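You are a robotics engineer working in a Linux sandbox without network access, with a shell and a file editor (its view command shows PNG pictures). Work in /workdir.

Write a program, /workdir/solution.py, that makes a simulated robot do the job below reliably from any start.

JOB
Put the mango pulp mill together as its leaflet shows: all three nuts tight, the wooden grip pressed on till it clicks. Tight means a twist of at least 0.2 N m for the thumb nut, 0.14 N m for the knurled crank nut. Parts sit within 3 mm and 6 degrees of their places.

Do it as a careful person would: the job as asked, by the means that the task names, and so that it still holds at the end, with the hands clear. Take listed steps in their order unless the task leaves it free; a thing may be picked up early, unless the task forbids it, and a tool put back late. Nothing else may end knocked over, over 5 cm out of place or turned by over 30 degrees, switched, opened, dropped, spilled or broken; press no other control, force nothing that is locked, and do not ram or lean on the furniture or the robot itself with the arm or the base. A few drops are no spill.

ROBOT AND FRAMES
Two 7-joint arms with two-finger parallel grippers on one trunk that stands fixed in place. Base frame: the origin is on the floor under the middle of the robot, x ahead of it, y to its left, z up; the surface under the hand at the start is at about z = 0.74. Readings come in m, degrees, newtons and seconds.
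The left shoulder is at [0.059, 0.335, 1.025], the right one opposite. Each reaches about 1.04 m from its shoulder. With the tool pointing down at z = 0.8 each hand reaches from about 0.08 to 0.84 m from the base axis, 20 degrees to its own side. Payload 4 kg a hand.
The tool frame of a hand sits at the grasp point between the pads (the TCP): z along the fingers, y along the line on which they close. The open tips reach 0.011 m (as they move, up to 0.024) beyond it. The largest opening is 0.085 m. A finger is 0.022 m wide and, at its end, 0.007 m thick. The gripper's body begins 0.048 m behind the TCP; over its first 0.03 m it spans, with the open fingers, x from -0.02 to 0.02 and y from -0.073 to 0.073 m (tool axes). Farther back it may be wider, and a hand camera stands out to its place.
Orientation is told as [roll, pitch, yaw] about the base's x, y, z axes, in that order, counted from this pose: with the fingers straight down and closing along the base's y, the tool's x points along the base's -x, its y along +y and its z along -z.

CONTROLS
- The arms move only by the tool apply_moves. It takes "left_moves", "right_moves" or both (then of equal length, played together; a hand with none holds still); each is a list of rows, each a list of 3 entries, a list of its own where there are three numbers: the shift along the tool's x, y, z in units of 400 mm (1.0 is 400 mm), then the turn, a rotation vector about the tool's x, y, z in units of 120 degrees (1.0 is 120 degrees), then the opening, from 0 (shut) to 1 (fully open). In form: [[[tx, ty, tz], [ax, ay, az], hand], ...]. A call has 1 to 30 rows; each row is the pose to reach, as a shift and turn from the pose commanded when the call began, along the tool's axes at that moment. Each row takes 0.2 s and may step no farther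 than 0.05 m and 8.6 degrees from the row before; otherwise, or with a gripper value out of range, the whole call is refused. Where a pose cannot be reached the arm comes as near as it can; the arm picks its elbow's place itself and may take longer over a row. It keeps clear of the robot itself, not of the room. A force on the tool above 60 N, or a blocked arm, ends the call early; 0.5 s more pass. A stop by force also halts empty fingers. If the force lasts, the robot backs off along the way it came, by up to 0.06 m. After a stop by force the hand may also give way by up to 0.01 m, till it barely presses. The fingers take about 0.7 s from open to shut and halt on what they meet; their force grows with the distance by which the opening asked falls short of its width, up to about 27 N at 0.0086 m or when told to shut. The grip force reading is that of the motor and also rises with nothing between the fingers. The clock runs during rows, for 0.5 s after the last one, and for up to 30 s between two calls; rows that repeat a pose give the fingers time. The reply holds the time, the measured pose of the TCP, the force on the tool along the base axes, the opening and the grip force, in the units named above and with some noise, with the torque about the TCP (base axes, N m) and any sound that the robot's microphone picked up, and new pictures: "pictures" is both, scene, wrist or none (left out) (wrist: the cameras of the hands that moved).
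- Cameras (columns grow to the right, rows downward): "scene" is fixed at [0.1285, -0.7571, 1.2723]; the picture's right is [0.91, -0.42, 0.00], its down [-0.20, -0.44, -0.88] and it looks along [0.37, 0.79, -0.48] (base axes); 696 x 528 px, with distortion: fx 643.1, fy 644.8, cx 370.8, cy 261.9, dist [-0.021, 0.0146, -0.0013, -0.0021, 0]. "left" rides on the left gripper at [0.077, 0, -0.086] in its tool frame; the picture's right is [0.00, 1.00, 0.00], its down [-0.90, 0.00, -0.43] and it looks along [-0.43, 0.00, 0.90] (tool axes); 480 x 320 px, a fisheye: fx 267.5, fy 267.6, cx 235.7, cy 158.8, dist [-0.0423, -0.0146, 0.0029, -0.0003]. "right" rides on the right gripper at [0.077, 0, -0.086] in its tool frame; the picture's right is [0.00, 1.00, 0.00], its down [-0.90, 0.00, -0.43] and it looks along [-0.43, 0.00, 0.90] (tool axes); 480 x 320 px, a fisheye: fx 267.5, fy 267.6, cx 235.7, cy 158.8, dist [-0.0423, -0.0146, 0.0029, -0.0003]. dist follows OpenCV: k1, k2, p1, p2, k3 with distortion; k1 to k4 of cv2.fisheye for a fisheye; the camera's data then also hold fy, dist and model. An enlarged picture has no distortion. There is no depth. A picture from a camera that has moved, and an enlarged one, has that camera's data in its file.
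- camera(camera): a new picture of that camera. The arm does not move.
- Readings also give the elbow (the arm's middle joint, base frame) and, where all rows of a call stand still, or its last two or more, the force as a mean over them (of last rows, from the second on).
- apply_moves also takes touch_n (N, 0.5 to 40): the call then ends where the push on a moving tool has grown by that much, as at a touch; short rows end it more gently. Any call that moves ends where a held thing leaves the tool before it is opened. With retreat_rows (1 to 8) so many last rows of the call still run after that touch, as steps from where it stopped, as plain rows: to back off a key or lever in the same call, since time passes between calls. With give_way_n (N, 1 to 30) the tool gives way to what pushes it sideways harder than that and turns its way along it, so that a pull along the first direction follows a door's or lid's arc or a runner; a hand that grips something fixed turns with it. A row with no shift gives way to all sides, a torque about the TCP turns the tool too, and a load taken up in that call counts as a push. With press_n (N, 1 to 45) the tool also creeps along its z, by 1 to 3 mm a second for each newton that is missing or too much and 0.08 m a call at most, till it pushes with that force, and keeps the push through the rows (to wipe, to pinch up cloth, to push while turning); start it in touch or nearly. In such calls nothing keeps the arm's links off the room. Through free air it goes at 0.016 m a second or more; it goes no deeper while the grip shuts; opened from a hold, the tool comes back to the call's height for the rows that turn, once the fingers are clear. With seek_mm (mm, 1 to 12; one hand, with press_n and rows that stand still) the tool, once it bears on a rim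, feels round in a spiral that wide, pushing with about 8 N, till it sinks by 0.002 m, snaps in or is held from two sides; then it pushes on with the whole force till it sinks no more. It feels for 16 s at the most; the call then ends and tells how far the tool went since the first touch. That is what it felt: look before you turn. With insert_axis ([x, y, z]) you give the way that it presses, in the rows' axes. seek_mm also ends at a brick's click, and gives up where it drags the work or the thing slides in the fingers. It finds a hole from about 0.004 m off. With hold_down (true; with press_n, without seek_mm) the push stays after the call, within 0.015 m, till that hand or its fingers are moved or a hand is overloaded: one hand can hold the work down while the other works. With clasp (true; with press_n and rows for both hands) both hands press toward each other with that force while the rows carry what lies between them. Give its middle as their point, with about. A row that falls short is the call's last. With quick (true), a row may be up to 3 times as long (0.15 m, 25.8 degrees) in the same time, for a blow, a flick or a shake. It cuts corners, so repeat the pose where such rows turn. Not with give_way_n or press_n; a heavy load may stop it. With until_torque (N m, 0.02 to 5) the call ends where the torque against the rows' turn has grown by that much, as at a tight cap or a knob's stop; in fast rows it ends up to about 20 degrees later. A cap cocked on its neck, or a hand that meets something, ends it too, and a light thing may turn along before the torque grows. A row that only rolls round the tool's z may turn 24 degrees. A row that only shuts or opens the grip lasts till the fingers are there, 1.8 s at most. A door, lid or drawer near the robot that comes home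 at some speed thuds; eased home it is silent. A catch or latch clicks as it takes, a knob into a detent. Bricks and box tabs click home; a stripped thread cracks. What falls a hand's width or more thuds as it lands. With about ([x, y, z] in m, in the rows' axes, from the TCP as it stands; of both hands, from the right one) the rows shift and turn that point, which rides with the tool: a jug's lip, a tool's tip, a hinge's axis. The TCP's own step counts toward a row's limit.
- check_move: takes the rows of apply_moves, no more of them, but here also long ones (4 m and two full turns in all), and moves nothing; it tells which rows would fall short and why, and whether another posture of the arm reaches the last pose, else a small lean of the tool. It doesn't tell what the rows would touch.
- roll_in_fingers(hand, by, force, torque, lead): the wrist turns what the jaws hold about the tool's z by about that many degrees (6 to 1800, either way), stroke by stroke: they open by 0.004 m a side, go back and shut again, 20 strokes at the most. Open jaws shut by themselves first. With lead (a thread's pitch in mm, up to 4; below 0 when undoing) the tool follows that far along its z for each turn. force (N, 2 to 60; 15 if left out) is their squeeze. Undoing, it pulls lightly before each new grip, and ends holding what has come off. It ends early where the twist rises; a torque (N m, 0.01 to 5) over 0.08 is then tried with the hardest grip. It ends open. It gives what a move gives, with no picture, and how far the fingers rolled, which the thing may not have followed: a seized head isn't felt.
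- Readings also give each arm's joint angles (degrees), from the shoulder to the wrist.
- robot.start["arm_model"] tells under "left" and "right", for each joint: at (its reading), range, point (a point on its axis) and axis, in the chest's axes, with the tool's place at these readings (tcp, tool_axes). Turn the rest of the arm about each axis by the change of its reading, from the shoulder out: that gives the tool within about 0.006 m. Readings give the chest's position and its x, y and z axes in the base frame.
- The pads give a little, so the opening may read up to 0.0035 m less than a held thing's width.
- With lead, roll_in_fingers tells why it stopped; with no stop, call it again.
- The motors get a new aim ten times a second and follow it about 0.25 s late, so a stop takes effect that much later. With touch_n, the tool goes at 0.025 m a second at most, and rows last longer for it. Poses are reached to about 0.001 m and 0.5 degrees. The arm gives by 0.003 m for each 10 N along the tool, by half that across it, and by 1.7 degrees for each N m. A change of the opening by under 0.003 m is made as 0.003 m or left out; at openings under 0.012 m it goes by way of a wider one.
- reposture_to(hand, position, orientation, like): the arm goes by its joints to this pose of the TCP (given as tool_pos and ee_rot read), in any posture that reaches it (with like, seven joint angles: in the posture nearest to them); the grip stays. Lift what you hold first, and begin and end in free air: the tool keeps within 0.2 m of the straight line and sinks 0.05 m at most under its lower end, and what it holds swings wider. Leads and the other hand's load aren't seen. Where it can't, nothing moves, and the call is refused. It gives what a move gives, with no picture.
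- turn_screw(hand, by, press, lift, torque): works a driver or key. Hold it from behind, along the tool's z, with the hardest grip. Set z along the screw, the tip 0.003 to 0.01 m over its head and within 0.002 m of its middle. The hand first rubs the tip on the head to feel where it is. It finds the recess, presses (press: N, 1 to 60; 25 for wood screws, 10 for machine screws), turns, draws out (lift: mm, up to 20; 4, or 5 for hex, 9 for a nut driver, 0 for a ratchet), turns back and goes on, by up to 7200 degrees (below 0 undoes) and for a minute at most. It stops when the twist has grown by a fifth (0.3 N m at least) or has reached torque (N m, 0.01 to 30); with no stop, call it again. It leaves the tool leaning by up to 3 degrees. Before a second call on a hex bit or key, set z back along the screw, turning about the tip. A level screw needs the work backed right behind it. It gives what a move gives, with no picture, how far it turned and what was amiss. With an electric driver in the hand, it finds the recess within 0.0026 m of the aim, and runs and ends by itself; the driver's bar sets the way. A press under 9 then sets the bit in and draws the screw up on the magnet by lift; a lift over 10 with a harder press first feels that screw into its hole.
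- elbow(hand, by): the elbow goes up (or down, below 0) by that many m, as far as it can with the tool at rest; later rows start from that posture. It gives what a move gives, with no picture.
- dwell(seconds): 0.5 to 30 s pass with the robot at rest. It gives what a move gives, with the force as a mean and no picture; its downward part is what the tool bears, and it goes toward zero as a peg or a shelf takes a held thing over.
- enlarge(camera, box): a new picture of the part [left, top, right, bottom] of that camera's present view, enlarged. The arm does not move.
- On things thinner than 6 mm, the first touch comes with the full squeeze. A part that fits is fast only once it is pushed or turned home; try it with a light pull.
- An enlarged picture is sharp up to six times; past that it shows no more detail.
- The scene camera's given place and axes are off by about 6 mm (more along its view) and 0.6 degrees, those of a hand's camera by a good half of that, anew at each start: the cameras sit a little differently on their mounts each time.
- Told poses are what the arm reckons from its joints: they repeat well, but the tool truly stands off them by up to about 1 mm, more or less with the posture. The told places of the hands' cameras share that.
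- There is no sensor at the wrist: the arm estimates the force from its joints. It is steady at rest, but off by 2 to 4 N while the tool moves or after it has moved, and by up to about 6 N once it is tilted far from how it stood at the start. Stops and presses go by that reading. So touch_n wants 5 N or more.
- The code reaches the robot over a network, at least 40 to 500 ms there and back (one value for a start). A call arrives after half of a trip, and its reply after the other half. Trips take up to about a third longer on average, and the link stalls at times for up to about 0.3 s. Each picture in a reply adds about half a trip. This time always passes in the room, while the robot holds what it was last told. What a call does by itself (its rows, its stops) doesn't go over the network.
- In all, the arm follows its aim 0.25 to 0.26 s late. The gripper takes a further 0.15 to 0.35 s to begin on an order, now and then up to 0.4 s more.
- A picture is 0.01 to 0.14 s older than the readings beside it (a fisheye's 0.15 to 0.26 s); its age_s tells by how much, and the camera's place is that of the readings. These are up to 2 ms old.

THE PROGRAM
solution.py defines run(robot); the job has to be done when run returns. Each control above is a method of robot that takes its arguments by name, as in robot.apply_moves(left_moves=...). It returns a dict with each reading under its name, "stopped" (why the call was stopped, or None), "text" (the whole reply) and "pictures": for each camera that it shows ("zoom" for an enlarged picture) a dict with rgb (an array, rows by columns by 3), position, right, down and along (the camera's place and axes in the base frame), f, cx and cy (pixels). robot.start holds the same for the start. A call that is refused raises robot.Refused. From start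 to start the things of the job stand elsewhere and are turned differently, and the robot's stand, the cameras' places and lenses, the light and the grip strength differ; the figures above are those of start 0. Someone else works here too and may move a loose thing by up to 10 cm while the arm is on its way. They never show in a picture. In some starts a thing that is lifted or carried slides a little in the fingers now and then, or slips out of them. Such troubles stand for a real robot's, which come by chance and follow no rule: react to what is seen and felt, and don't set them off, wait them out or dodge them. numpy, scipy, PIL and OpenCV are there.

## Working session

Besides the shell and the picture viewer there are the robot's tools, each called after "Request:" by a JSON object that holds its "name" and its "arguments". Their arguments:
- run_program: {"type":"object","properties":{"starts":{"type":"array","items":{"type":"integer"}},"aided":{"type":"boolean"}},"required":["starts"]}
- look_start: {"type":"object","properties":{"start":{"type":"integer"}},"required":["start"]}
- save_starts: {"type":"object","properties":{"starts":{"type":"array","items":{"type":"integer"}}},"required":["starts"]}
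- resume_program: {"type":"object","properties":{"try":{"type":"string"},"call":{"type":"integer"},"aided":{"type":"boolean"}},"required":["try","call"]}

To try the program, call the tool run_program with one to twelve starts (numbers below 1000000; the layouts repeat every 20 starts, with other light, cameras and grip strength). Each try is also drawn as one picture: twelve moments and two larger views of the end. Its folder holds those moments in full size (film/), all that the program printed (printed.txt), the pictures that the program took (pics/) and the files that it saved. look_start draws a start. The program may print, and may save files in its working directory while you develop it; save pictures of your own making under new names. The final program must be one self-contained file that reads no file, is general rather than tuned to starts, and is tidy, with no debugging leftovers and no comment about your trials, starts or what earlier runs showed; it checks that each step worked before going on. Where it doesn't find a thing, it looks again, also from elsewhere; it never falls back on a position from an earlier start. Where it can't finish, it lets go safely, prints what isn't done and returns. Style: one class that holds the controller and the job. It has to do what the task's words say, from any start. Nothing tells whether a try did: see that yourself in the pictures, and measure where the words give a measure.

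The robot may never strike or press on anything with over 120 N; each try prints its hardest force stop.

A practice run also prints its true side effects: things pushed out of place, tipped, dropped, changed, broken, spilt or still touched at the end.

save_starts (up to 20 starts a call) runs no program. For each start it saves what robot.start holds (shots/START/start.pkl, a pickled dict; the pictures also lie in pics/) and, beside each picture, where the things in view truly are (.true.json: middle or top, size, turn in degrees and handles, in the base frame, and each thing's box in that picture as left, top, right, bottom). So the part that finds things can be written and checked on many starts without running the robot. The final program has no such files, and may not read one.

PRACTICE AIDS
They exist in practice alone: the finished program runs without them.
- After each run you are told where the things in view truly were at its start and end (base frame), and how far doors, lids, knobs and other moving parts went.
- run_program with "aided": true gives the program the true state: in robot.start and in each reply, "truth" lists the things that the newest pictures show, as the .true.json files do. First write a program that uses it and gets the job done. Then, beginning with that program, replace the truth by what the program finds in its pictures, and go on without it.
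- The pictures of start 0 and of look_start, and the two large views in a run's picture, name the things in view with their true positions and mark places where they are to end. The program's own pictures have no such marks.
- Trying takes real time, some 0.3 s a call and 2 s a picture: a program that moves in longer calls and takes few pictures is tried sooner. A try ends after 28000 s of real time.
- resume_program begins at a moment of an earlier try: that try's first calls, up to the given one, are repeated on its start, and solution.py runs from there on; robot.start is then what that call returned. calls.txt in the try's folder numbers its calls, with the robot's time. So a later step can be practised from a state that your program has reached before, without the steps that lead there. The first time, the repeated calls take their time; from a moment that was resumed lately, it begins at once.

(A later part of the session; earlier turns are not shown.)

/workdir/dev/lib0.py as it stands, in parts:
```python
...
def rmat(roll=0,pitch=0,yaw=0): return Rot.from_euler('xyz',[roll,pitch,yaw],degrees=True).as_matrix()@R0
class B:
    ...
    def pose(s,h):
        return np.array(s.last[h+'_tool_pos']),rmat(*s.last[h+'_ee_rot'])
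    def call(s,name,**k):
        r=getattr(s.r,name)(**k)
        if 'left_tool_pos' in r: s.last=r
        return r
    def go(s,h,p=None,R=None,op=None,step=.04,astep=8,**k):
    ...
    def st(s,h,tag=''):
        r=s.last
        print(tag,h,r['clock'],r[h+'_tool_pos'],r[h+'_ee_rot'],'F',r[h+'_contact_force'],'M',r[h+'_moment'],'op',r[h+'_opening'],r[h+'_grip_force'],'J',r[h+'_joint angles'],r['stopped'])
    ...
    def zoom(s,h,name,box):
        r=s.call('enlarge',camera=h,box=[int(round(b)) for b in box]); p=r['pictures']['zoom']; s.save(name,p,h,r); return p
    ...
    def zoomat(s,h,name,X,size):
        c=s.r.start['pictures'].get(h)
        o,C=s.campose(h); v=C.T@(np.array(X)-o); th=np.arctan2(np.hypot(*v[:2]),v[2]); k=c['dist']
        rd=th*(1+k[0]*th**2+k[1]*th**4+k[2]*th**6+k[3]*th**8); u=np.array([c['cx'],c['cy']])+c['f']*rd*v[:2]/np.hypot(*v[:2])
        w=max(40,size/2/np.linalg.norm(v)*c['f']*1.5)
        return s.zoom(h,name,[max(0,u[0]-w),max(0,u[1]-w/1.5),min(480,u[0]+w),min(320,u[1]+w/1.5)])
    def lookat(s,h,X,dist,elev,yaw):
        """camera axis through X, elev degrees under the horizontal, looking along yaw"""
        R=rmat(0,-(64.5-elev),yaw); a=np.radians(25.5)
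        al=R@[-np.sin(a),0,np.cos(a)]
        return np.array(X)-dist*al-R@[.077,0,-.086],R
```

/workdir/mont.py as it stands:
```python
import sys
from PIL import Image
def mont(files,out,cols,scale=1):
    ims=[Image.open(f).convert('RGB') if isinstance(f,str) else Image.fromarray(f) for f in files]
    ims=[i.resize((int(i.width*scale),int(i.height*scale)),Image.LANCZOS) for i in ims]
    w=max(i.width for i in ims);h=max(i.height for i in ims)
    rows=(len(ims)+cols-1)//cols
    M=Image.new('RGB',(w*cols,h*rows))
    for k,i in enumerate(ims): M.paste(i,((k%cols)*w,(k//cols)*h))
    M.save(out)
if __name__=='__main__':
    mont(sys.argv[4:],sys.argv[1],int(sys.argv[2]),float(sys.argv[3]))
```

View /workdir/v/a.png

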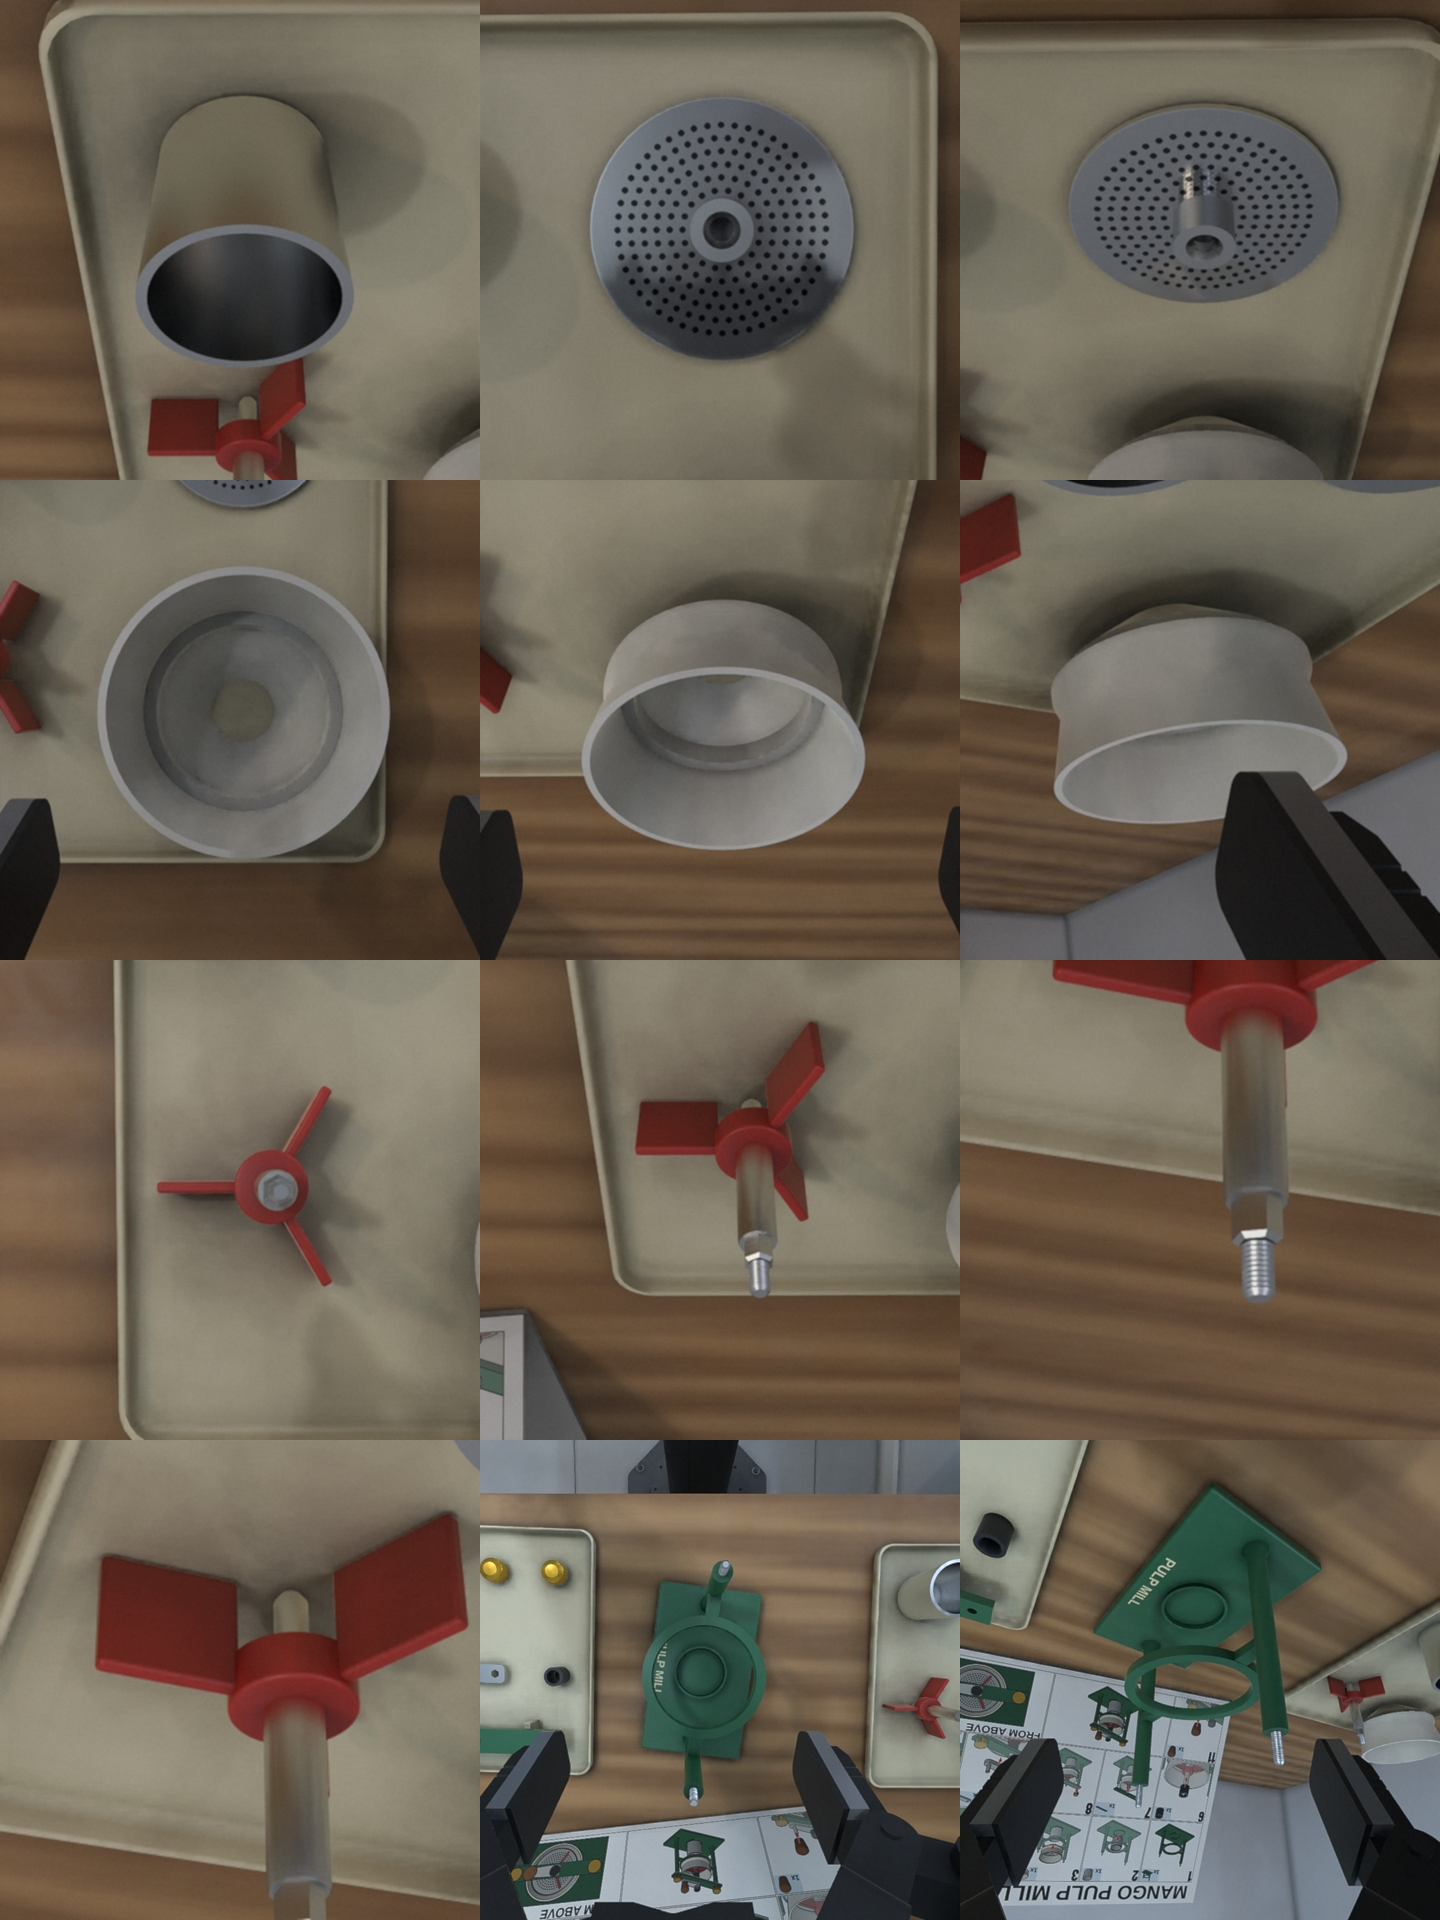

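View /workdir/v/b.png

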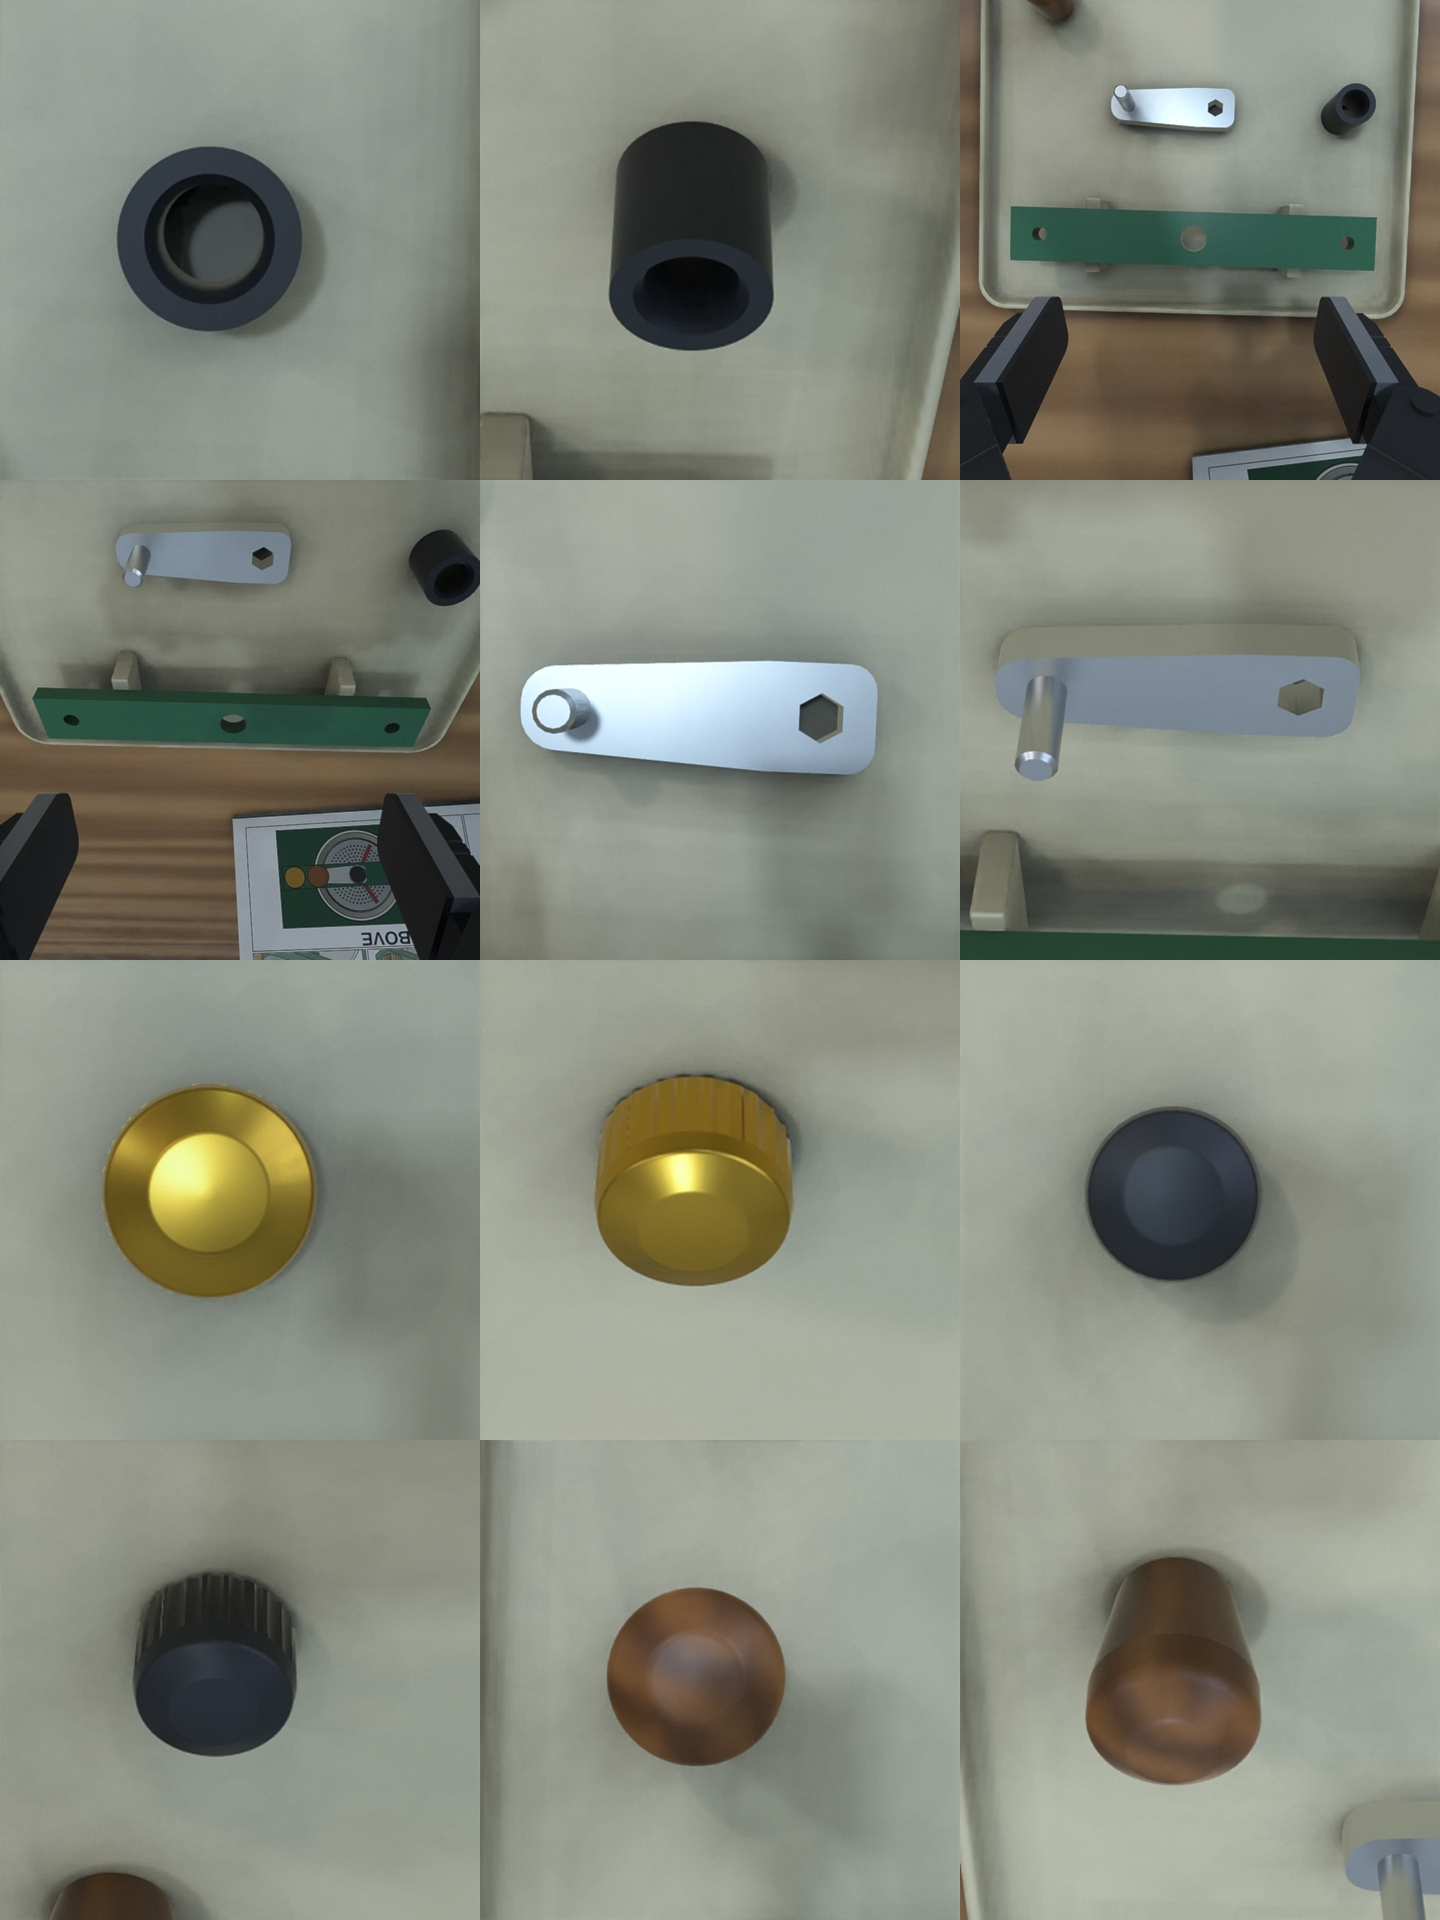

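```bash
cd /workdir; python - <<'E'
import pickle
for n in ('cup_45','stand_top','stand_full','nut_top'):
    d=pickle.load(open(f'runs/003_start0/{n}.pkl','rb')); print({k:v for k,v in d.items() if k not in('rgb','truth')})
for s in range(20):
    d=pickle.load(open(f'shots/{s}/start.pkl','rb'))
    print(s,[(h,d['pictures'][h]['rgb'].shape[:2],d['pictures'][h]['f'],d['pictures'][h]['cx'],d['pictures'][h]['cy'],d['pictures'][h]['model'],(d['pictures'][h]['position']-d[h+'_tool_pos']).round(4).tolist(),d['pictures'][h]['along'].round(3).tolist()) for h in('left',)],d['pictures']['right']['f'])
E
cat > dev/e2.py <<'E'
import time
def run(robot):
    b=B(robot); T={t['name']:np.array(t['centre']) for t in robot.start['truth']}
    b.go('right',[.35,-.4,1.1])
    for h,X,sg in(('left',T['sieve disc'],1),('right',T['mill crank'],-1)):
        k=0
        for off,yaw,pitch,roll in[((0,0,.15),0,0,0),((0,0,.15),60,0,0),((0,0,.15),120,0,0),((0,0,.15),180,0,0),((0,0,.15),90,0,0),((0,0,.09),90,0,0),((0,0,.09),0,0,0),((.06,0,.12),0,0,0),((.06,.06,.12),0,0,0),((.06,-.06,.12),0,0,0),((.03,0,.10),0,25,0),((-.04,0,.12),0,-15,0),((0,.04,.11),0,0,-20),((0,-.04,.11),0,0,20)]:
            if abs(yaw)==180: yaw=179
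            b.go(h,X+off,rmat(roll,pitch,sg*yaw)); b.st(h); b.zoomat(h,f'cal_{h}_{k}',X,.09); k+=1
        b.go(h,X+[0,0,.12],rmat())
        for op in(.085,.06,.035,.015,0):
            b.go(h,op=op); b.st(h); b.zoom(h,f'fing_{h}_{int(op*1000)}',[100,150,380,320])
        b.go(h,[.35,sg*.4,1.1],rmat(),op=.085)
    # side views
    X=T['pulp mill stand']
    b.go('right',[.45,-.4,1.0],rmat(0,0,-10))
    p,R=b.lookat('right',X+[0,0,.03],.3,5,80)
    print(robot.check_move(right_moves=[[list(b.pose('right')[1].T@(p-b.pose('right')[0])/.4),list(Rot.from_matrix(b.pose('right')[1].T@R).as_rotvec(degrees=True)/120),1]])['text'])
    r=b.call('reposture_to',hand='right',position=list(p),orientation=[0,-59.5,80]); b.st('right')
    b.zoomat('right','stand_side',X,.16); b.zoomat('right','stand_side_a',X+[.08,-.01,.07],.04); b.zoomat('right','stand_side_b',X+[-.08,.01,.07],.04);b.zoomat('right','stand_side_c',X+[0,0,.01],.09);b.zoomat('right','stand_side_d',X+[0,0,-.08],.09)
    b.go('left',[.5,.1,1.1],rmat())
    b.go('left',[.55,.12,.96],rmat(0,0,-10)); b.st('left')
    b.zoomat('right','grip_side',[.52,.12,1.05],.25)
    b.go('left',[.55,.12,.98],rmat(0,0,80)); b.st('left')
    b.zoomat('right','grip_front',[.55,.12,1.05],.25)
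    b.go('left',op=0.003); b.zoomat('right','grip_front0',[.55,.12,1.05],.25)
    b.go('left',op=0.025); b.zoomat('right','grip_front25',[.55,.12,1.05],.25)
E
cat dev/lib0.py dev/e2.py > solution.py
```

```text
{'position': array([0.2334, 0.249 , 0.9556]), 'right': array([-0.0034,  1.    , -0.001 ]), 'down': array([0.7053, 0.003 , 0.709 ]), 'along': array([ 0.709 ,  0.0016, -0.7053]), 'f': 889.4, 'cx': 240.5, 'cy': 240.9, 'age_s': 0.161, 'hand': 'left', 'tool': (array([0.3339, 0.2492, 0.9015]), array([[-0.94087934, -0.00115412,  0.33873993],
       [-0.00164215,  0.99999799, -0.00115412],
       [-0.33873792, -0.00164215, -0.94087934]]))}
{'position': array([ 0.4837, -0.029 ,  1.1388]), 'right': array([-4.e-04,  1.e+00,  1.e-03]), 'down': array([9.975e-01, 4.000e-04, 7.010e-02]), 'along': array([ 0.0701,  0.0011, -0.9975]), 'f': 323.9, 'cx': 209.7, 'cy': 238.5, 'age_s': 0.17, 'hand': 'right', 'tool': (array([ 0.5242, -0.0286,  1.0294]), array([[-0.93041757,  0.        , -0.36650123],
       [ 0.        ,  1.        ,  0.        ],
       [ 0.36650123,  0.        , -0.93041757]]))}
{'position': array([ 0.4836, -0.0291,  1.1388]), 'right': array([-4.0e-04,  1.0e+00,  1.1e-03]), 'down': array([9.975e-01, 4.000e-04, 7.010e-02]), 'along': array([ 0.0701,  0.0011, -0.9975]), 'f': 267.5, 'cx': 235.7, 'cy': 158.8, 'fy': 267.6, 'dist': array([-0.0423, -0.0146,  0.0029, -0.0003]), 'model': 'fisheye', 'age_s': 0.189, 'hand': 'right', 'tool': (array([ 0.5242, -0.0286,  1.0294]), array([[-0.93041757,  0.        , -0.36650123],
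       [ 0.        ,  1.        ,  0.        ],
       [ 0.36650123,  0.        , -0.93041757]]))}
{'position': array([ 0.3806, -0.2522,  0.9437]), 'right': array([-0.0027,  1.    , -0.0018]), 'down': array([0.9994, 0.0028, 0.035 ]), 'along': array([ 0.035 , -0.0016, -0.9994]), 'f': 1489.8, 'cx': 234.8, 'cy': 235.6, 'age_s': 0.169, 'hand': 'right', 'tool': (array([ 0.4172, -0.2522,  0.8328]), array([[-9.17060074e-01, -6.95948061e-04, -3.98748462e-01],
       [ 5.42101086e-20,  9.99998477e-01, -1.74532837e-03],
       [ 3.98749069e-01, -1.60057096e-03, -9.17058678e-01]]))}
0 [('left', (320, 480), 267.5, 235.7, 158.8, 'fisheye', [-0.0763, 0.0001, 0.0855], [0.43, 0.001, -0.903])] 267.5
1 [('left', (320, 480), 267.5, 235.7, 158.8, 'fisheye', [-0.0773, 0.0008, 0.0853], [0.43, -0.002, -0.903])] 267.5
2 [('left', (320, 480), 267.5, 235.7, 158.8, 'fisheye', [-0.0771, 0.0006, 0.0853], [0.431, -0.001, -0.902])] 267.5
3 [('left', (320, 480), 267.5, 235.7, 158.8, 'fisheye', [-0.0763, 0.0, 0.0857], [0.428, 0.002, -0.904])] 267.5
4 [('left', (320, 480), 267.5, 235.7, 158.8, 'fisheye', [-0.0772, -0.0005, 0.0855], [0.431, 0.001, -0.902])] 267.5
5 [('left', (320, 480), 267.5, 235.7, 158.8, 'fisheye', [-0.0773, 0.0, 0.0854], [0.431, 0.002, -0.903])] 267.5
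6 [('left', (320, 480), 267.5, 235.7, 158.8, 'fisheye', [-0.0763, -0.0002, 0.0853], [0.43, 0.002, -0.903])] 267.5
7 [('left', (320, 480), 267.5, 235.7, 158.8, 'fisheye', [-0.0769, -0.0002, 0.0855], [0.429, -0.0, -0.903])] 267.5
8 [('left', (320, 480), 267.5, 235.7, 158.8, 'fisheye', [-0.0776, 0.0, 0.0856], [0.429, -0.0, -0.904])] 267.5
9 [('left', (320, 480), 267.5, 235.7, 158.8, 'fisheye', [-0.0762, 0.0002, 0.0855], [0.429, -0.001, -0.903])] 267.5
10 [('left', (320, 480), 267.5, 235.7, 158.8, 'fisheye', [-0.0773, 0.0008, 0.0854], [0.431, -0.001, -0.902])] 267.5
11 [('left', (320, 480), 267.5, 235.7, 158.8, 'fisheye', [-0.077, 0.0006, 0.0857], [0.431, 0.001, -0.902])] 267.5
12 [('left', (320, 480), 267.5, 235.7, 158.8, 'fisheye', [-0.0772, 0.0002, 0.0853], [0.429, 0.001, -0.903])] 267.5
13 [('left', (320, 480), 267.5, 235.7, 158.8, 'fisheye', [-0.0765, -0.0005, 0.0853], [0.429, -0.001, -0.903])] 267.5
14 [('left', (320, 480), 267.5, 235.7, 158.8, 'fisheye', [-0.0766, -0.0005, 0.0853], [0.431, -0.002, -0.902])] 267.5
15 [('left', (320, 480), 267.5, 235.7, 158.8, 'fisheye', [-0.0774, 0.0006, 0.0853], [0.431, -0.0, -0.902])] 267.5
16 [('left', (320, 480), 267.5, 235.7, 158.8, 'fisheye', [-0.0773, 0.0005, 0.0852], [0.432, -0.001, -0.902])] 267.5
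17 [('left', (320, 480), 267.5, 235.7, 158.8, 'fisheye', [-0.077, -0.0003, 0.0854], [0.431, -0.001, -0.902])] 267.5
18 [('left', (320, 480), 267.5, 235.7, 158.8, 'fisheye', [-0.0766, -0.0005, 0.0855], [0.431, 0.001, -0.902])] 267.5
19 [('left', (320, 480), 267.5, 235.7, 158.8, 'fisheye', [-0.0769, -0.0005, 0.0852], [0.433, -0.0, -0.901])] 267.5
```

Request:
{"name": "run_program", "arguments": {"starts": [0], "aided": true}}

```text
start 0: the program ran to its end; ended at 110 s after 98 calls; force stops 0; side effects: none; picture: runs/004_start0/film.png
truly, at the start (base frame, m): pulp mill stand middle [0.506, -0.012, 0.832], turned -7.0 degrees; pulp cup middle [0.417, 0.249, 0.773], turned -90.0 degrees; mill hopper middle [0.572, 0.374, 0.779], turned -90.0 degrees; sieve disc middle [0.427, 0.374, 0.752], turned -90.0 degrees; mill paddle middle [0.547, 0.241, 0.787], turned -90.0 degrees; shaft sleeve middle [0.51, -0.181, 0.755], turned -92.0 degrees; mill bridge middle [0.582, -0.269, 0.772], turned -92.0 degrees; mill crank middle [0.507, -0.28, 0.759], turned -92.0 degrees; thumb nut middle [0.39, -0.182, 0.753], turned -92.0 degrees; thumb nut middle [0.388, -0.252, 0.753], turned -92.0 degrees; knurled crank nut middle [0.385, -0.332, 0.752], turned -92.0 degrees; crank grip middle [0.444, -0.349, 0.761], turned -92.0 degrees; mill bowl tray middle [0.502, 0.319, 0.747], turned -90.0 degrees; mill crank tray middle [0.482, -0.265, 0.754], turned -92.0 degrees; pulp mill leaflet middle [0.791, -0.051, 0.873], turned -83.0 degrees
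truly, at the end (base frame, m): pulp mill stand middle [0.506, -0.012, 0.832], turned -7.0 degrees; pulp cup middle [0.417, 0.249, 0.773], turned -90.0 degrees; mill hopper middle [0.572, 0.374, 0.779], turned -90.0 degrees; sieve disc middle [0.427, 0.374, 0.752], turned -90.0 degrees; mill paddle middle [0.547, 0.241, 0.787], turned -90.0 degrees; shaft sleeve middle [0.51, -0.181, 0.755], turned -92.0 degrees; mill bridge middle [0.582, -0.269, 0.772], turned -92.0 degrees; mill crank middle [0.507, -0.28, 0.759], turned -92.0 degrees; thumb nut middle [0.39, -0.182, 0.753], turned -92.0 degrees; thumb nut middle [0.388, -0.252, 0.753], turned -92.0 degrees; knurled crank nut middle [0.385, -0.332, 0.752], turned -92.0 degrees; crank grip middle [0.444, -0.349, 0.761], turned -92.0 degrees; mill crank tray middle [0.482, -0.265, 0.754], turned -92.0 degrees; mill bowl tray middle [0.502, 0.319, 0.747], turned -90.0 degrees; pulp mill leaflet middle [0.791, -0.051, 0.873], turned -83.0 degrees
.4, 70.5, 137.6] None
 right 62.8 [0.5668, -0.2201, 0.8796] [0.0, 0.1, 0.2] F [-2.3, -1.6, 0.0] M [0.11, -0.35, 0.08] op 0.0851 0.0 J [-18.7, 52.3, -60.6, 84.1, 46.7, 71.2, 132.6] None
 right 65.0 [0.5676, -0.3391, 0.8791] [-0.1, 0.0, -0.1] F [-0.1, -1.3, -2.0] M [0.05, -0.03, -0.08] op 0.0851 0.0 J [-33.5, 52.2, -62.7, 86.7, 48.1, 71.0, 143.5] None
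 right 67.4 [0.5373, -0.2816, 0.8595] [0.0, 25.0, -0.1] F [-1.1, -1.9, 1.4] M [0.1, -0.31, -0.07] op 0.0851 0.1 J [-18.1, 64.3, -57.6, 64.2, 38.0, 96.8, 147.3] None
 right 70.2 [0.4662, -0.279, 0.8774] [0.0, -15.2, 0.0] F [-2.5, -1.9, -1.2] M [0.19, -0.28, 0.1] op 0.0851 0.0 J [-36.2, 34.0, -63.4, 121.7, 59.2, 41.6, 115.1] None
 right 71.9 [0.5075, -0.2405, 0.8698] [-20.2, 0.0, -0.1] F [-1.2, -1.4, -1.4] M [0.08, -0.24, -0.05] op 0.0851 0.0 J [-5.9, 47.7, -51.3, 92.7, 52.4, 78.0, 118.2] None
 right 74.0 [0.5071, -0.3199, 0.8691] [20.5, 0.1, 0.2] F [-1.6, -1.2, 1.4] M [-0.11, -0.08, -0.04] op 0.0851 0.1 J [-51.2, 56.9, -72.1, 98.8, 38.6, 59.3, 152.0] None
 right 76.4 [0.5075, -0.2795, 0.8776] [-0.2, -0.1, 0.0] F [-1.0, -0.6, -0.8] M [0.0, -0.17, 0.1] op 0.0851 0.1 J [-30.3, 46.3, -62.7, 98.8, 45.8, 64.5, 133.2] None
 right 77.9 [0.5075, -0.2795, 0.8776] [-0.2, -0.1, 0.0] F [-1.1, -0.5, -0.9] M [0.0, -0.18, 0.09] op 0.0605 0.2 J [-30.3, 46.4, -62.7, 98.8, 45.8, 64.5, 133.2] None
 right 79.5 [0.5075, -0.2795, 0.8776] [-0.2, -0.1, 0.0] F [-1.0, -0.6, -0.8] M [0.0, -0.17, 0.1] op 0.0352 0.0 J [-30.3, 46.4, -62.7, 98.8, 45.8, 64.5, 133.2] None
 right 81.0 [0.5075, -0.2795, 0.8776] [-0.2, -0.1, 0.0] F [-1.0, -0.6, -0.8] M [0.01, -0.16, 0.09] op 0.0152 0.0 J [-30.3, 46.4, -62.7, 98.8, 45.8, 64.5, 133.2] None
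 right 82.5 [0.5075, -0.2795, 0.8776] [-0.2, -0.1, 0.0] F [-1.0, -0.6, -0.8] M [0.01, -0.16, 0.11] op 0.0 20.6 J [-30.3, 46.4, -62.7, 98.8, 45.8, 64.5, 133.2] None
right hand would fall short: row 1 (row 1: joint 7 at its end (1 is at the shoulder); short by 0.031 m and 15.0 degrees; another posture of the arm reaches the last pose)
 right 96.7 [0.4743, -0.1953, 0.9113] [0.3, -59.6, 79.8] F [-2.7, -1.4, 0.3] M [-0.56, 0.01, -0.11] op 0.0847 0.2 J [-17.3, 38.3, 2.9, 117.6, -69.2, 67.8, -25.7] None
 left 102.4 [0.5498, 0.1183, 0.9599] [-0.2, 0.2, -10.2] F [-1.3, -0.3, 1.1] M [0.05, -0.02, -0.07] op 0.0851 0.1 J [-6.6, 49.3, -64.7, 73.3, 43.4, 82.9, 136.2] None
 left 105.7 [0.5501, 0.1202, 0.9807] [-0.1, 0.3, 80.2] F [-0.1, 0.8, 0.7] M [-0.06, 0.08, 0.1] op 0.0851 0.2 J [0.1, 40.1, -44.5, 71.8, 27.3, 78.3, 56.9] None
```

```bash
cd /workdir; R=runs/004_start0; python mont.py v/a.png 3 1 $R/{stand_side,stand_side_a,stand_side_b,stand_side_c,stand_side_d,grip_side,grip_front,grip_front0,grip_front25,fing_left_85,fing_left_35,fing_left_0}.png; cut -c1-200 $R/printed.txt | head -19 | sed 's/F .*J/J/'
```

```text
 left 4.2 [0.4269, 0.3735, 0.9016] [-0.2, -0.1, 0.0] J [-37.0, 24.3, -40.0, 112.3, 19.9, 50.3, 166.7] None
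 left 6.7 [0.4274, 0.3748, 0.9023] [0.1, 0.1, 59.9] J [-26.1, 21.3, -24.7, 112.3, 11.6, 49.0, 115.3] None
 left 9.2 [0.4268, 0.3738, 0.902] [0.0, 0.0, 120.2] J [-15.2, 19.5, -10.5, 112.9, 4.7, 48.0, 62.0] None
 left 11.6 [0.4272, 0.3739, 0.9019] [-0.1, -0.2, 178.8] J [-4.7, 19.0, 2.9, 113.1, -1.1, 48.0, 9.4] None
 left 14.9 [0.427, 0.3736, 0.9022] [-0.3, 0.0, 90.1] J [-20.9, 20.0, -17.9, 113.0, 8.2, 47.8, 88.4] None
 left 16.1 [0.4271, 0.3746, 0.8423] [0.0, -0.3, 90.0] J [-18.6, 26.9, -15.6, 117.3, 12.0, 37.3, 85.0] None
 left 19.4 [0.4267, 0.3742, 0.841] [-0.3, 0.4, -0.1] J [-36.2, 32.6, -40.5, 116.4, 30.7, 42.4, 156.7] None
 left 20.6 [0.4871, 0.3736, 0.8732] [-0.1, -0.2, 0.1] J [-33.9, 35.0, -41.7, 103.7, 28.8, 52.3, 159.2] None
 left 21.9 [0.4868, 0.434, 0.8725] [-0.2, -0.2, 0.1] J [-43.0, 37.2, -44.6, 101.7, 31.4, 54.0, 165.2] None
 left 23.6 [0.4864, 0.3145, 0.8704] [0.7, 0.0, 0.1] J [-26.6, 35.8, -43.7, 104.1, 31.3, 53.0, 148.5] None
 left 25.2 [0.4581, 0.3735, 0.8523] [-0.6, 25.0, -0.5] J [-27.4, 50.5, -40.8, 85.1, 26.5, 81.4, 161.2] None
 left 27.5 [0.3862, 0.3742, 0.8713] [0.4, -15.1, -0.1] J [-49.4, 17.4, -47.3, 135.6, 35.4, 20.5, 153.2] None
 left 29.2 [0.4271, 0.413, 0.862] [-20.1, 0.1, 0.0] J [-68.6, 52.1, -70.0, 108.0, 33.9, 57.1, 166.8] None
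 left 31.2 [0.4277, 0.3354, 0.8626] [19.9, 0.1, 0.2] J [-19.3, 36.8, -49.9, 114.2, 51.8, 63.9, 119.5] None
 left 33.6 [0.4271, 0.3733, 0.872] [0.0, 0.1, -0.2] J [-48.7, 37.4, -61.9, 114.2, 41.3, 54.1, 145.5] None
 left 35.3 [0.4271, 0.3733, 0.8721] [0.0, 0.1, -0.2] J [-48.7, 37.4, -61.9, 114.2, 41.3, 54.1, 145.5] None
 left 36.9 [0.4271, 0.3733, 0.8721] [0.0, 0.1, -0.2] J [-48.7, 37.4, -61.9, 114.2, 41.3, 54.1, 145.5] None
 left 38.4 [0.4271, 0.3733, 0.8721] [0.0, 0.1, -0.2] J [-48.7, 37.4, -61.9, 114.2, 41.3, 54.1, 145.5] None
 left 39.8 [0.4271, 0.3733, 0.8721] [0.0, 0.1, -0.2] J [-48.7, 37.4, -61.9, 114.2, 41.3, 54.1, 145.5] None
```

View /workdir/v/a.png

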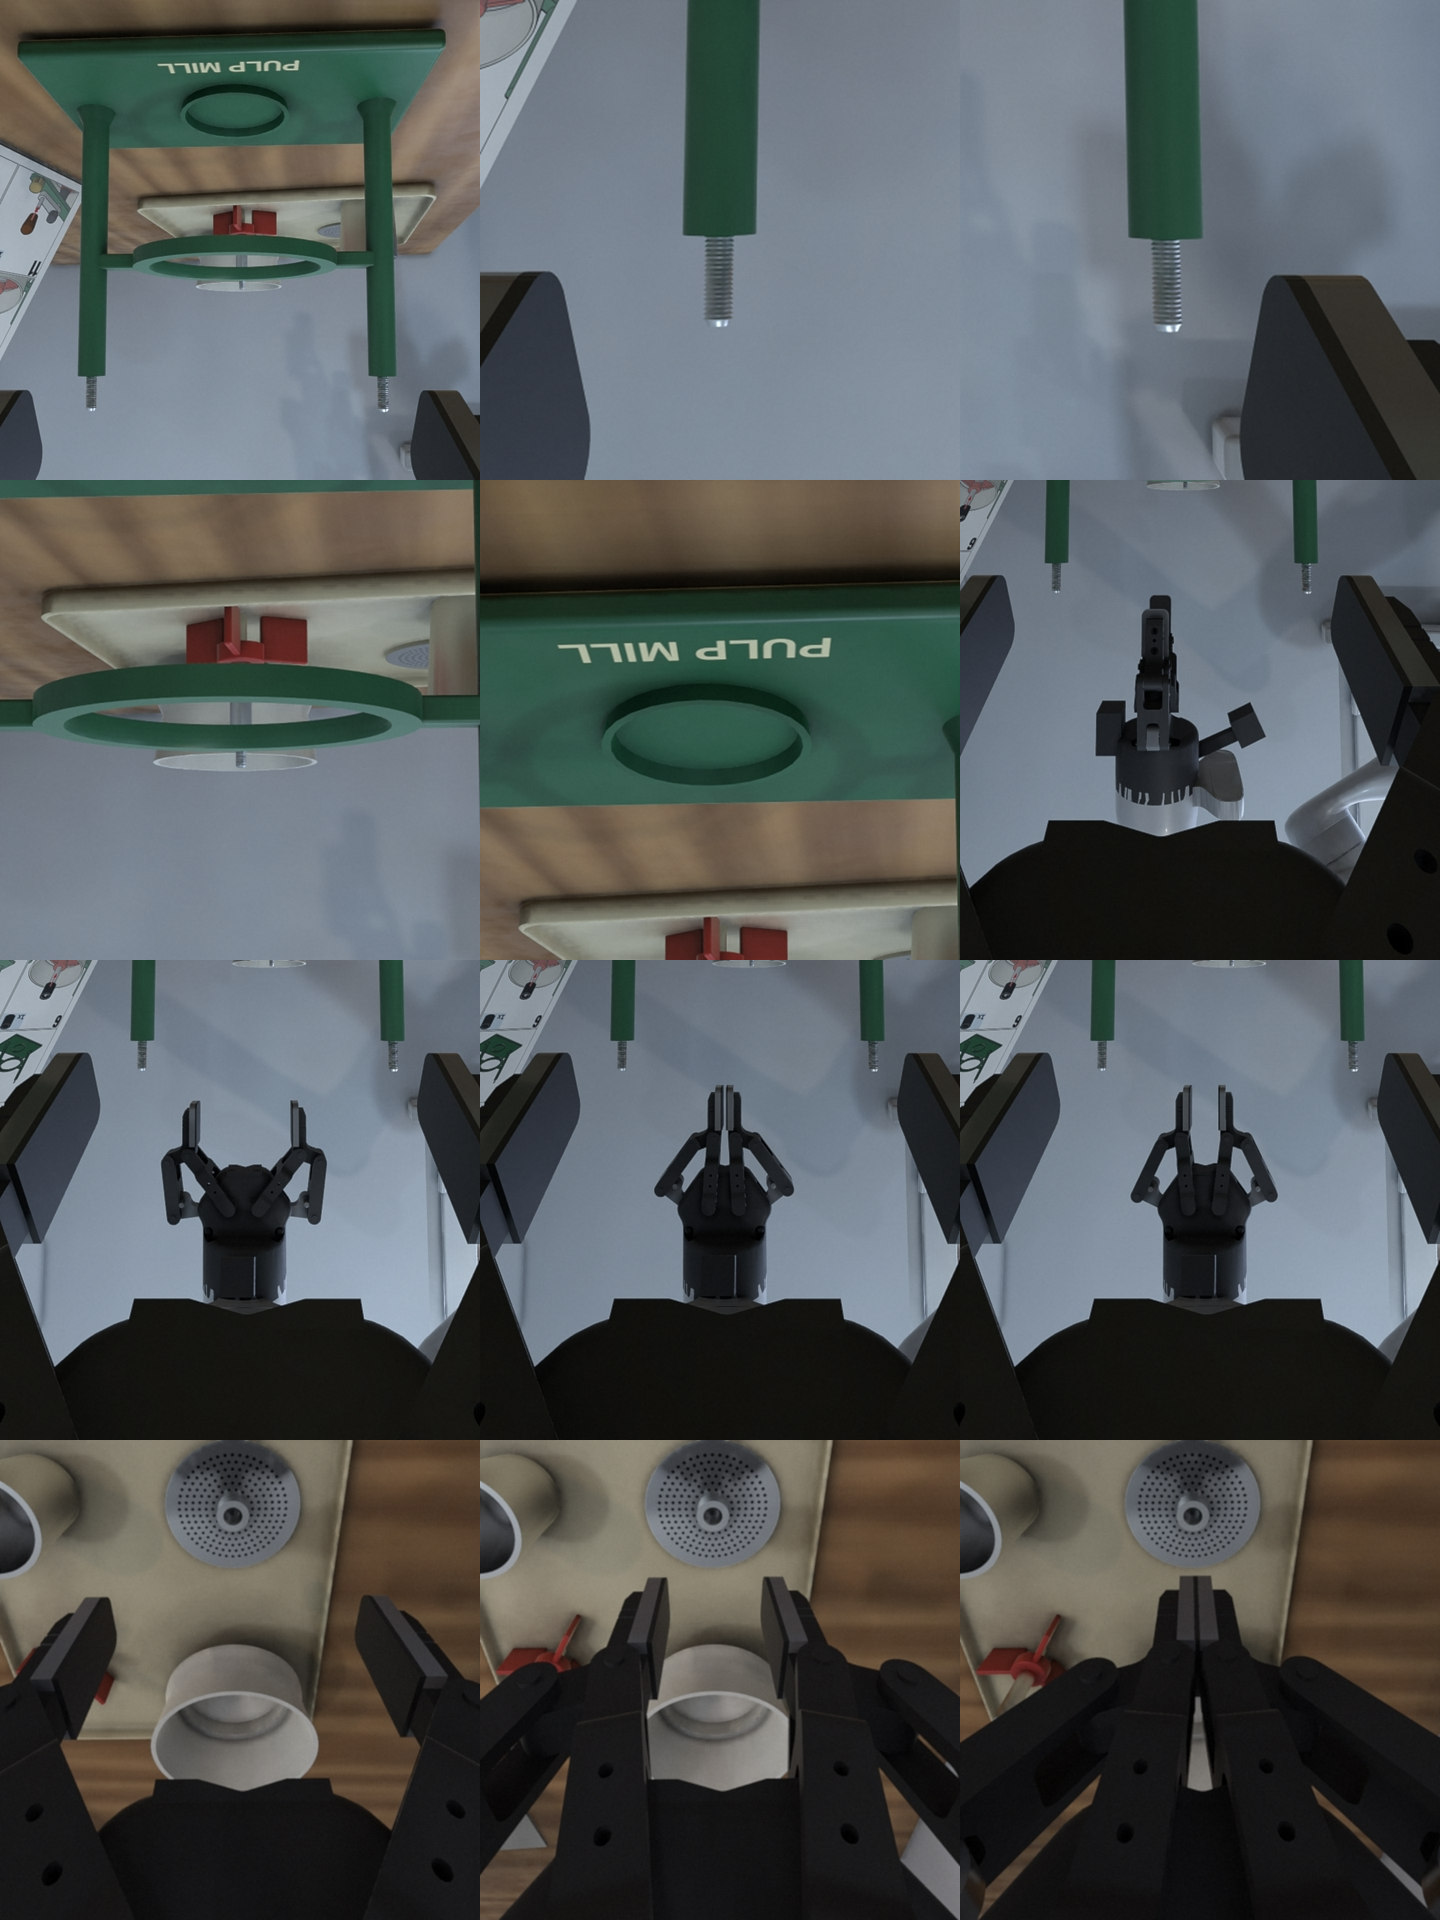

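```bash
cd /workdir; cat > dev/fit0.py <<'E'
import numpy as np, cv2, pickle
from scipy.spatial.transform import Rotation as Rot
from scipy.optimize import least_squares
from scipy.ndimage import map_coordinates
a_=np.radians(25.5)
CN=np.array([[0,1,0],[-np.cos(a_),0,-np.sin(a_)],[-np.sin(a_),0,np.cos(a_)]]).T
def load(f):
    d=pickle.load(open(f,'rb')); C=np.array([d['right'],d['down'],d['along']]).T
    u,_,v=np.linalg.svd(C); d['C']=u@v; d['o']=np.array(d['position']); return d
def cam(d,cal):
    return d['o']+d['C']@cal[:3], d['C']@Rot.from_rotvec(cal[3:6]).as_matrix()
def proj(d,cal,X):
    o,C=cam(d,cal); v=(X-o)@C
    return v[...,:2]/v[...,2:]*d['f']+[d['cx'],d['cy']]
def back(d,cal,u,z):
    o,C=cam(d,cal); u=np.asarray(u,float); r=np.concatenate([(u-[d['cx'],d['cy']])/d['f'],np.ones(u.shape[:-1]+(1,))],-1)@C.T
    return o+r*((z-o[2])/r[...,2:])
E
cat > dev/cal_a.py <<'E'
from fit0 import *
import sys
R=sys.argv[1]
D=[load(f'{R}/cal_left_{k}.pkl') for k in range(14)]
for d in D[:14:3]:
    p,Rt=d['tool']; print(((d['o']-p)@Rt*1000).round(2),Rot.from_matrix(CN.T@Rt.T@d['C']).as_rotvec(degrees=True).round(3))
c0=np.array([t for t in D[0]['truth'] if t['name']=='sieve disc'][0]['centre'][:2])
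obs=[]
for d in D:
    g=cv2.cvtColor(d['rgb'],cv2.COLOR_RGB2GRAY).astype(np.float32)
    cl=cv2.morphologyEx(cv2.GaussianBlur(g,(0,0),.8),cv2.MORPH_CLOSE,cv2.getStructuringElement(cv2.MORPH_ELLIPSE,(15,15)))
    k=np.clip(1-g/cl,0,1); n,lab,st,_=cv2.connectedComponentsWithStats((cv2.GaussianBlur(k,(0,0),.8)>.2).astype(np.uint8))
    U=[]
    for i in range(1,n):
        if 10<st[i,4]<90 and st[i,4]>.6*st[i,2]*st[i,3]:
            m=cv2.dilate((lab==i).astype(np.uint8),np.ones((3,3)))>0; y,x=np.nonzero(m); w=k[m]; U.append([x@w/w.sum(),y@w/w.sum()])
    obs.append(np.array(U))
z=.747; cal=np.zeros(6)
P=[back(d,cal,u,z)[:,:2] for d,u in zip(D,obs)]
from scipy.spatial import cKDTree
ref=P[0]; ref=ref[np.linalg.norm(ref-c0,axis=1)<.042]
M=[]
for p,u in zip(P,obs):
    t=cKDTree(p); best=max(((np.sum(t.query(ref+[dx,dy])[0]<.0008),dx,dy) for dx in np.arange(-.012,.012,.0005) for dy in np.arange(-.012,.012,.0005)))
    dist,j=t.query(ref+best[1:]); i=np.nonzero(dist<.0012)[0]; M.append((i,u[j[i]])); print(best[0],len(ref),np.round(best[1:],4),end=';')
def res(x,use,detail=False):
    cal=x[:6]; Q=[back(D[k],cal,M[k][1],x[6])[:,:2] for k in range(14)]
    S=np.zeros((len(ref),2));N=np.zeros(len(ref))
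    for k in use: S[M[k][0]]+=Q[k];N[M[k][0]]+=1
    S/=np.maximum(N,1)[:,None]
    if detail: return [Q[k]-S[M[k][0]] for k in range(14)],S
    return np.concatenate([(Q[k]-S[M[k][0]]).ravel() for k in use]+[(x[6:]-z)*.1])*1000
for use in(range(14),range(10)):
    r=least_squares(res,np.r_[cal,z],args=(use,),loss='soft_l1',f_scale=.1,x_scale=1e-3)
    print('\ncal',(r.x[:3]*1000).round(2),np.degrees(r.x[3:6]).round(3),r.x[6], list(r.x[:6].round(6)))
    E,S=res(r.x,use,True)
    for k,e in enumerate(E): print(k,(np.median(e,0)*1000).round(2),round(np.median(np.abs(e-np.median(e,0)))*1000,3),end=' | ')
E
cd dev; python cal_a.py ../runs/004_start0
```

```text
[ 76.25   0.2  -85.23] [ 0.139  0.155 -0.025]
[ 7.732e+01 -7.000e-02 -8.557e+01] [ 0.008 -0.018  0.039]
[ 76.1   -0.18 -85.27] [ 0.051  0.089 -0.168]
[ 75.9   -0.62 -85.91] [ 0.038 -0.085 -0.026]
[ 76.34   1.23 -85.39] [ 0.036 -0.074 -0.308]
194 194 [0.0005 0.0005];190 194 [ 0.002 -0.005];188 194 [ 0.006 -0.007];190 194 [ 0.0095 -0.004 ];187 194 [ 0.004 -0.007];186 194 [ 0.004  -0.0065];190 194 [ 0.0015 -0.0005];193 194 [ 0.001 -0.001];188 194 [ 0.001  -0.0005];186 194 [ 0.001  -0.0015];194 194 [0.002 0.   ];185 194 [ 0.0005 -0.001 ];188 194 [ 0.001  -0.0005];187 194 [ 0.0015 -0.001 ];
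cal [-1.03  2.45  3.4 ] [-0.202 -0.151  0.114] 0.7455552191622605 [np.float64(-0.001027), np.float64(0.002449), np.float64(0.003401), np.float64(-0.003522), np.float64(-0.002632), np.float64(0.001994)]
0 [-0.73  0.76] 0.015 | 1 [0.1  0.23] 0.037 | 2 [ 0.06 -0.15] 0.029 | 3 [-0.1   0.12] 0.038 | 4 [-0.07 -0.29] 0.021 | 5 [ 0.04 -0.05] 0.031 | 6 [0.42 0.05] 0.033 | 7 [-0.14 -0.28] 0.037 | 8 [-0.14  0.46] 0.013 | 9 [ 0.05 -0.98] 0.041 | 10 [-0.02  0.54] 0.011 | 11 [ 0.36 -0.26] 0.04 | 12 [0.07 0.01] 0.084 | 13 [ 0.12 -0.16] 0.018 | 
cal [  0.16 -26.14  59.24] [-0.585 -0.391  0.042] 0.6820879965330077 [np.float64(0.00016), np.float64(-0.026142), np.float64(0.059238), np.float64(-0.010216), np.float64(-0.006828), np.float64(0.000739)]
0 [-0.3   0.59] 0.024 | 1 [0.19 0.27] 0.043 | 2 [ 0.06 -0.22] 0.035 | 3 [-0.28 -0.05] 0.042 | 4 [ 0.4  -0.22] 0.03 | 5 [-0.1 -0. ] 0.044 | 6 [ 0.13 -0.11] 0.047 | 7 [-0.04 -0.29] 0.067 | 8 [-0.04  0.1 ] 0.02 | 9 [-0.04 -0.05] 0.062 | 10 [-26.5    0.28] 0.468 | 11 [18.83  0.16] 0.233 | 12 [  1.7  -23.31] 0.41 | 13 [ 1.63 22.71] 0.312 | 
```

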